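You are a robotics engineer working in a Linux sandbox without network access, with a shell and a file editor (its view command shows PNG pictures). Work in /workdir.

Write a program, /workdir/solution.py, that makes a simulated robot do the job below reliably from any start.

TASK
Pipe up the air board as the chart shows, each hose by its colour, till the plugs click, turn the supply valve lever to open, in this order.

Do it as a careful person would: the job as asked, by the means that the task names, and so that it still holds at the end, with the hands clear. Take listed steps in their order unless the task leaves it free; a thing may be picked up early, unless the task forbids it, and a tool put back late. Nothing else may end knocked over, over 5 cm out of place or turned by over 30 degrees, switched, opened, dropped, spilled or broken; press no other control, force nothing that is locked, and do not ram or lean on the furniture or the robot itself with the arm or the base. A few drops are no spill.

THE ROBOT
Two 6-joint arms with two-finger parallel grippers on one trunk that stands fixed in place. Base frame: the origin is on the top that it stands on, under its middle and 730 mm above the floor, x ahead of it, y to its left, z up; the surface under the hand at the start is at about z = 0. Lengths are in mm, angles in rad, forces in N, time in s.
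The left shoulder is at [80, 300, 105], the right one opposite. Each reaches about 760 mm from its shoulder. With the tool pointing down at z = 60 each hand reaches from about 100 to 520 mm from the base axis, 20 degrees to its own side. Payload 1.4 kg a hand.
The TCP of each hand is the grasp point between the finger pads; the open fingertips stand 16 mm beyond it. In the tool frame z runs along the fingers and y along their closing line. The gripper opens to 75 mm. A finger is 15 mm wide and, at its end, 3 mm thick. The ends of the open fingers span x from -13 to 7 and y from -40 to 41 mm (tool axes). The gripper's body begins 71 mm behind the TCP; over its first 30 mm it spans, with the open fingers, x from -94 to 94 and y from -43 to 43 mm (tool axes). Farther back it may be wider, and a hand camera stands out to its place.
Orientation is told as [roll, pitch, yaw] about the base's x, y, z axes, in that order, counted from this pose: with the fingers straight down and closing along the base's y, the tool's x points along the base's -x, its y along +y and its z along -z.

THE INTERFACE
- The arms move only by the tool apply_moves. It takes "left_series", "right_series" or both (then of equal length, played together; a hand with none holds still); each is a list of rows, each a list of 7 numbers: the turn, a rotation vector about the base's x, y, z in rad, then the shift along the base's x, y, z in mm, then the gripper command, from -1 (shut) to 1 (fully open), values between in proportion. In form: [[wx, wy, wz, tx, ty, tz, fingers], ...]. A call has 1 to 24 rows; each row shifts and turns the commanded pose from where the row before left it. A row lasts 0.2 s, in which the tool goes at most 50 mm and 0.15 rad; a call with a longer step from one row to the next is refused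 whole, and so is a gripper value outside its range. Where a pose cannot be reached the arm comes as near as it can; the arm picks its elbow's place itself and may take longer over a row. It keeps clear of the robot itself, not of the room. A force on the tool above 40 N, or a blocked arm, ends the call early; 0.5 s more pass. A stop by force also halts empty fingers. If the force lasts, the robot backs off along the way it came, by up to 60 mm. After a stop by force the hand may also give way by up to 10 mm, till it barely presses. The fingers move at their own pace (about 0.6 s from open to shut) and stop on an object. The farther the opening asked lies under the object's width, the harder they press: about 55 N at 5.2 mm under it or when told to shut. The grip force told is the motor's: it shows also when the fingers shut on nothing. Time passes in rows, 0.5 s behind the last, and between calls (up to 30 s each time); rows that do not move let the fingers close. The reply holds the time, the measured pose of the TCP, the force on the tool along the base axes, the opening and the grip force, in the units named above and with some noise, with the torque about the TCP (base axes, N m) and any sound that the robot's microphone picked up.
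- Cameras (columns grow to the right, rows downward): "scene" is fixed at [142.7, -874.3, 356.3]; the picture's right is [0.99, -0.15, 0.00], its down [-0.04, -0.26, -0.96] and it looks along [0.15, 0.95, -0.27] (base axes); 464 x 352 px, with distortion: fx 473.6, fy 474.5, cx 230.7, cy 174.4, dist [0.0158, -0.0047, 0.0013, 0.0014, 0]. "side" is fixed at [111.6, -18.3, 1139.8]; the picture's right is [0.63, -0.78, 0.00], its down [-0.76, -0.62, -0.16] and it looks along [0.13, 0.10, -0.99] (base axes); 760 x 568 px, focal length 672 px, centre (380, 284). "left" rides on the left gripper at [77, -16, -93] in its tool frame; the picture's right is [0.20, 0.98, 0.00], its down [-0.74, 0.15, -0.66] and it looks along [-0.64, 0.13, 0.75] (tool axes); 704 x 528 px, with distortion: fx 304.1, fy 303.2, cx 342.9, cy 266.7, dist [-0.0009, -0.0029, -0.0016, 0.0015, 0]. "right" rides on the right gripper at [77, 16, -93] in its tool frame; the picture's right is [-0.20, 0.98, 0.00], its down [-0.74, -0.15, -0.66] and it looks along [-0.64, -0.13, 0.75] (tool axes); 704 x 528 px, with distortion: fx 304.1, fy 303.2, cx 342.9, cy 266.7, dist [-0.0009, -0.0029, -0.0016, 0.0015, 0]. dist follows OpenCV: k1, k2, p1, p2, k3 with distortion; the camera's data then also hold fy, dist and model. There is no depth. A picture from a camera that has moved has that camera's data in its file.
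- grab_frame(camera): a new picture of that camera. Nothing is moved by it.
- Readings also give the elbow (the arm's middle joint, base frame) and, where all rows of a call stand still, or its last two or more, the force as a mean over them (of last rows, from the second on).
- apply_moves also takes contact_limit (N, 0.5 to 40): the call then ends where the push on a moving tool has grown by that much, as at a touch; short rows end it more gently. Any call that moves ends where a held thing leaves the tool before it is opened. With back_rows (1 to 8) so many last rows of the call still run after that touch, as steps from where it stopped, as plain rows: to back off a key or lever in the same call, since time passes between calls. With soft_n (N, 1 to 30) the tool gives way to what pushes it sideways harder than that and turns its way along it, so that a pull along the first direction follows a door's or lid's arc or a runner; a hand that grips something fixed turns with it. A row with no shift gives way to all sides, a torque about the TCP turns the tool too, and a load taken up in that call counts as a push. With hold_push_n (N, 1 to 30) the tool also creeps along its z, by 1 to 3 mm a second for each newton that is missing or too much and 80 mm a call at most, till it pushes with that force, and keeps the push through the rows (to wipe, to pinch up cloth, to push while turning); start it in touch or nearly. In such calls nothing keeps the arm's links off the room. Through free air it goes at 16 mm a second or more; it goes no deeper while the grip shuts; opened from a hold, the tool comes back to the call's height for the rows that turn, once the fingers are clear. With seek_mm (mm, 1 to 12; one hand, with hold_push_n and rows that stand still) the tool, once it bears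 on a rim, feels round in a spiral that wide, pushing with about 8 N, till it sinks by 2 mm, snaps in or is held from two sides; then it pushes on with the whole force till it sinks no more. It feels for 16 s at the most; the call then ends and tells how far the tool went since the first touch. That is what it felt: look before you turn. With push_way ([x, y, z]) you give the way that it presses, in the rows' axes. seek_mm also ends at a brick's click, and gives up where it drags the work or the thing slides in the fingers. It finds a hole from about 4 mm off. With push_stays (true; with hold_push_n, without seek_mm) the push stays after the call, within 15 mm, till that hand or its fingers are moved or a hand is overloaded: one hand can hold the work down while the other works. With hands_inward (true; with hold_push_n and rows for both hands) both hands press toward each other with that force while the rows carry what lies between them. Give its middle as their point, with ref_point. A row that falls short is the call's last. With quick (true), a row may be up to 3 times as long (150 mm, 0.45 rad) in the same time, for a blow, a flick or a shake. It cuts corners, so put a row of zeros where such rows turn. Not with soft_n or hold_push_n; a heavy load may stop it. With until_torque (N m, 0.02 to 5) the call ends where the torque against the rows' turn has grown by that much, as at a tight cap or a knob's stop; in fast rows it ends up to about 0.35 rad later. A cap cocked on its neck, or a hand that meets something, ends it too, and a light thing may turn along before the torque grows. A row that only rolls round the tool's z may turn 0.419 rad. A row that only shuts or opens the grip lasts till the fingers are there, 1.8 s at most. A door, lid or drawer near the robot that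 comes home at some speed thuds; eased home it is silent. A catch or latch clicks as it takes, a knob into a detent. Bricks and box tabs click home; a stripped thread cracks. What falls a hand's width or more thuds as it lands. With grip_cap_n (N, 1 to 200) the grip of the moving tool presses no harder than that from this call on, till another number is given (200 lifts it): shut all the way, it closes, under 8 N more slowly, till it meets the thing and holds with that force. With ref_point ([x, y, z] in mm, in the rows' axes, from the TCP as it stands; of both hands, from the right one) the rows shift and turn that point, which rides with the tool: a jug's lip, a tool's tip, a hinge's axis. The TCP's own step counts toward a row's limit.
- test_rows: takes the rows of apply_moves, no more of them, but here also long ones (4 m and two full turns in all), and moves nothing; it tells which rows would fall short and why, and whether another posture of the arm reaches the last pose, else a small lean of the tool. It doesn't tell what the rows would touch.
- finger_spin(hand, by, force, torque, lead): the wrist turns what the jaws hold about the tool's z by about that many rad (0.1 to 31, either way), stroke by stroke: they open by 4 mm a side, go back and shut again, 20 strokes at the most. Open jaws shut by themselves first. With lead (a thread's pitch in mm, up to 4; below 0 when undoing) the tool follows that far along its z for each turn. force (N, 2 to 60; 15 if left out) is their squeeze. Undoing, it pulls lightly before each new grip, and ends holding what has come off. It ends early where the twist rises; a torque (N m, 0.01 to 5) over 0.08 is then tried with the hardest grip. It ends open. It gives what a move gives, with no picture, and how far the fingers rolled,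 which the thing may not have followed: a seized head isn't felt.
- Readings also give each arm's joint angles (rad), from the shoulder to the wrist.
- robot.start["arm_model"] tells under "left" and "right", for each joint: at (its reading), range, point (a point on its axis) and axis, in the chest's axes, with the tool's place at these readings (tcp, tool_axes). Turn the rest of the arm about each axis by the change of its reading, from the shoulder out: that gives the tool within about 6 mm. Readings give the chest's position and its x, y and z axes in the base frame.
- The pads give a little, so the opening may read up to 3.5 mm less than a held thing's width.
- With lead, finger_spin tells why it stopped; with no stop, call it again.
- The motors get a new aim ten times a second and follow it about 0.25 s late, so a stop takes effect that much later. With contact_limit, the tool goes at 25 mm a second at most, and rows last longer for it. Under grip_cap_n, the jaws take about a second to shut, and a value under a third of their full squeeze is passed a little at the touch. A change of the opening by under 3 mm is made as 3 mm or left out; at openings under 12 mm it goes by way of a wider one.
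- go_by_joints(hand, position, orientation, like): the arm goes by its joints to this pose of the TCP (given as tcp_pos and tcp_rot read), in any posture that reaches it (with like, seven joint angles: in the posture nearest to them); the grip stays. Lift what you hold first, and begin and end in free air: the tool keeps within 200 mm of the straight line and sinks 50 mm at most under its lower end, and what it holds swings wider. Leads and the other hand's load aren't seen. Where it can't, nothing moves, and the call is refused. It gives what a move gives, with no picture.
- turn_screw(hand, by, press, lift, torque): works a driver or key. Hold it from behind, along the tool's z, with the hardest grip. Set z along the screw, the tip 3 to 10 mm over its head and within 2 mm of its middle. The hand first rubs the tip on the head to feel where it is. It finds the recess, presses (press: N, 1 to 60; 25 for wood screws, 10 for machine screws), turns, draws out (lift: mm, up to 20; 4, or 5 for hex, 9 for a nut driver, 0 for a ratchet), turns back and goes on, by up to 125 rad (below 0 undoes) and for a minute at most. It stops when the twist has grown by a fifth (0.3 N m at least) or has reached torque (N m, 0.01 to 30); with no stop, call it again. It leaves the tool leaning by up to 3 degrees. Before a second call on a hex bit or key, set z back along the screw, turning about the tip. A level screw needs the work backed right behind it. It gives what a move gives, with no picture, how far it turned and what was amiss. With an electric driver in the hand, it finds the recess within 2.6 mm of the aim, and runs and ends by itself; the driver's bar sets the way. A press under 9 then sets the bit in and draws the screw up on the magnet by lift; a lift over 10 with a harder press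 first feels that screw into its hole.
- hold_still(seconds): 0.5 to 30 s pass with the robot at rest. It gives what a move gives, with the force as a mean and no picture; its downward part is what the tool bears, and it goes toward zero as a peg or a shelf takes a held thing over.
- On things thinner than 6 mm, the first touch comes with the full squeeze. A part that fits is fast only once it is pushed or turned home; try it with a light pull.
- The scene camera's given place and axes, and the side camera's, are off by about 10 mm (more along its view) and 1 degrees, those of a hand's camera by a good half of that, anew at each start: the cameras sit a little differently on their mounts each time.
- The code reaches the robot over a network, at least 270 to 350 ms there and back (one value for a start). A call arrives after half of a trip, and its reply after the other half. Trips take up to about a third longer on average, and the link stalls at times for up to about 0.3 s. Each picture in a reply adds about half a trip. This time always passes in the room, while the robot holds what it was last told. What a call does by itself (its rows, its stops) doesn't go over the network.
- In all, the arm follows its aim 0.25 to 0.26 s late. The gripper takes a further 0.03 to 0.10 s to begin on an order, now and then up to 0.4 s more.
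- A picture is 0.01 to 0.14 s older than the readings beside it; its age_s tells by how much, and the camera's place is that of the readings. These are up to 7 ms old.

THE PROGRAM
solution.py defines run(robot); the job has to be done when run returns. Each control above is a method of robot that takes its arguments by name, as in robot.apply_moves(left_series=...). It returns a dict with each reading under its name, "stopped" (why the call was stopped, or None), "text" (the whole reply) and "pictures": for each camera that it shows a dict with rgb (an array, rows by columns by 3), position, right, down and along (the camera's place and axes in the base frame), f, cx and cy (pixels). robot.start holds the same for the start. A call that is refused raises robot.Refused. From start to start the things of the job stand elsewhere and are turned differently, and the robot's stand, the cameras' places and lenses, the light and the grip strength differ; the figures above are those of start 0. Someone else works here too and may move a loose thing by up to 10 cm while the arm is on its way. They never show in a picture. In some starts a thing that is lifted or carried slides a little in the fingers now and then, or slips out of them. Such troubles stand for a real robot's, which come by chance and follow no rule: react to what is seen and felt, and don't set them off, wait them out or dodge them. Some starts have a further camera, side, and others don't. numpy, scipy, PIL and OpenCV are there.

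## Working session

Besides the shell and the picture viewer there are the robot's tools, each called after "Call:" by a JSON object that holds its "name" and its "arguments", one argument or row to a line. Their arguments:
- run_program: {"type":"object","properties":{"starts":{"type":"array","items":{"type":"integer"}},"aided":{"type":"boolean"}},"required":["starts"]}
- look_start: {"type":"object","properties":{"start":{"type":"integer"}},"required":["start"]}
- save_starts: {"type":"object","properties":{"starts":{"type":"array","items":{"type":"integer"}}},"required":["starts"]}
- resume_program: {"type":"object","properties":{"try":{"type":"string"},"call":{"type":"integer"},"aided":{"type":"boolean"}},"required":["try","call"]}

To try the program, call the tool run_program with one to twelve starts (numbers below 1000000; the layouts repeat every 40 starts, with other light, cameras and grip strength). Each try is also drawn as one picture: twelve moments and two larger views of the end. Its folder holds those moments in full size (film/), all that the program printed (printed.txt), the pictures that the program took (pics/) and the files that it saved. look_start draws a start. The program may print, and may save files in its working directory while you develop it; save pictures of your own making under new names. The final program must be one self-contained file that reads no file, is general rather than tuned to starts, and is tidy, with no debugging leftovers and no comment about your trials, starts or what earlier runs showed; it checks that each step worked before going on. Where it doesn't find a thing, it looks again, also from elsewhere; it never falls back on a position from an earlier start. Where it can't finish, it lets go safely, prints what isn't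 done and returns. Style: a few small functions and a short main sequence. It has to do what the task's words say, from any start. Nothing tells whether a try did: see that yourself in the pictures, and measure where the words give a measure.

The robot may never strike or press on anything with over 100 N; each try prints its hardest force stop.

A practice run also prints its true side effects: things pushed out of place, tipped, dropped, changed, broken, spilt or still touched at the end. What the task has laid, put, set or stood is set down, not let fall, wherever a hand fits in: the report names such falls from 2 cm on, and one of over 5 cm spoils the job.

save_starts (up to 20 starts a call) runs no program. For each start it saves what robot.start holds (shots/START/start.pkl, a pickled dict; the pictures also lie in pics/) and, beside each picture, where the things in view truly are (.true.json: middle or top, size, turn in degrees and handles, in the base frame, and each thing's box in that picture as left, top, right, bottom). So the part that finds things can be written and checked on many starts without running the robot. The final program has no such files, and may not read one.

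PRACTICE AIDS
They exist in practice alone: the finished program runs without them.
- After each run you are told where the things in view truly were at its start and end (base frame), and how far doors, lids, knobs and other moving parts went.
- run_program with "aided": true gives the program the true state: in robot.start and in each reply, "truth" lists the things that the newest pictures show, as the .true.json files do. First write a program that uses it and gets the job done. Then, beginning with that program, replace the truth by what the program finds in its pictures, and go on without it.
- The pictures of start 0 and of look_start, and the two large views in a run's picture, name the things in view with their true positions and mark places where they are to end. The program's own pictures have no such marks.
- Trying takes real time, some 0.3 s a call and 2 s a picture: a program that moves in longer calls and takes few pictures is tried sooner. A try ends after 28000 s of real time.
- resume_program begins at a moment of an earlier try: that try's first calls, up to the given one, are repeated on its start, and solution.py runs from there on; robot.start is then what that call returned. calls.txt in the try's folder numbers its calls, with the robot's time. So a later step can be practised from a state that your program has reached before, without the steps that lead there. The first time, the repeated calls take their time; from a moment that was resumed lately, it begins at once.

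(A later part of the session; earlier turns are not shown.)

View /workdir/v/a.png

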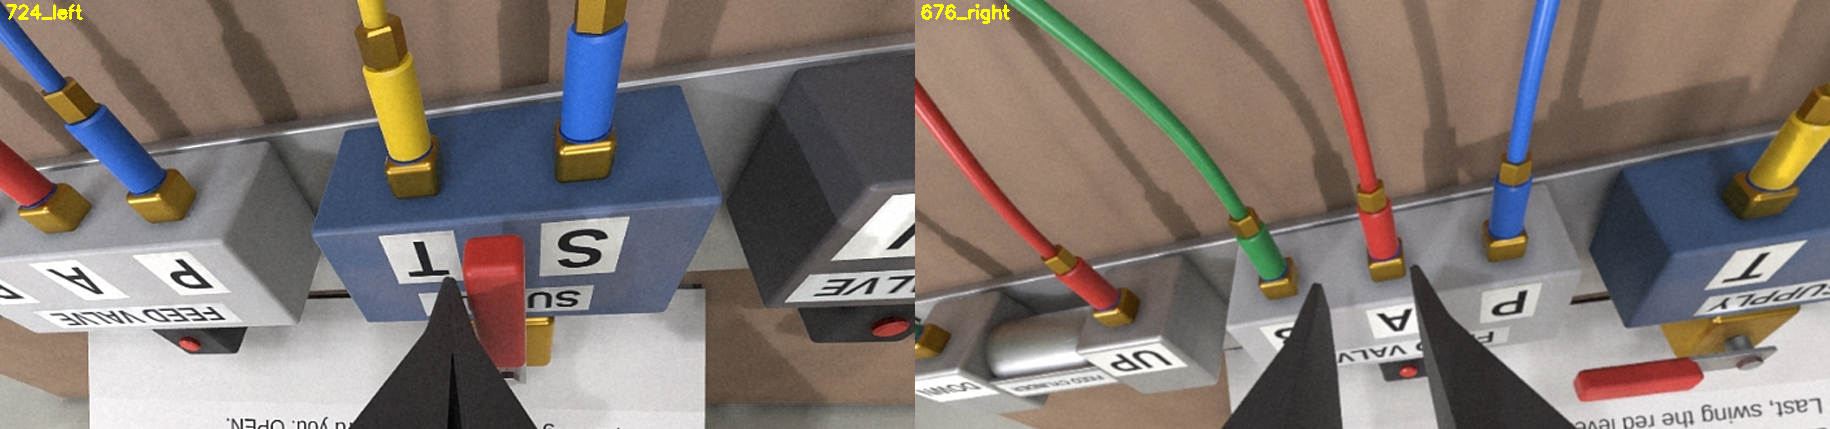

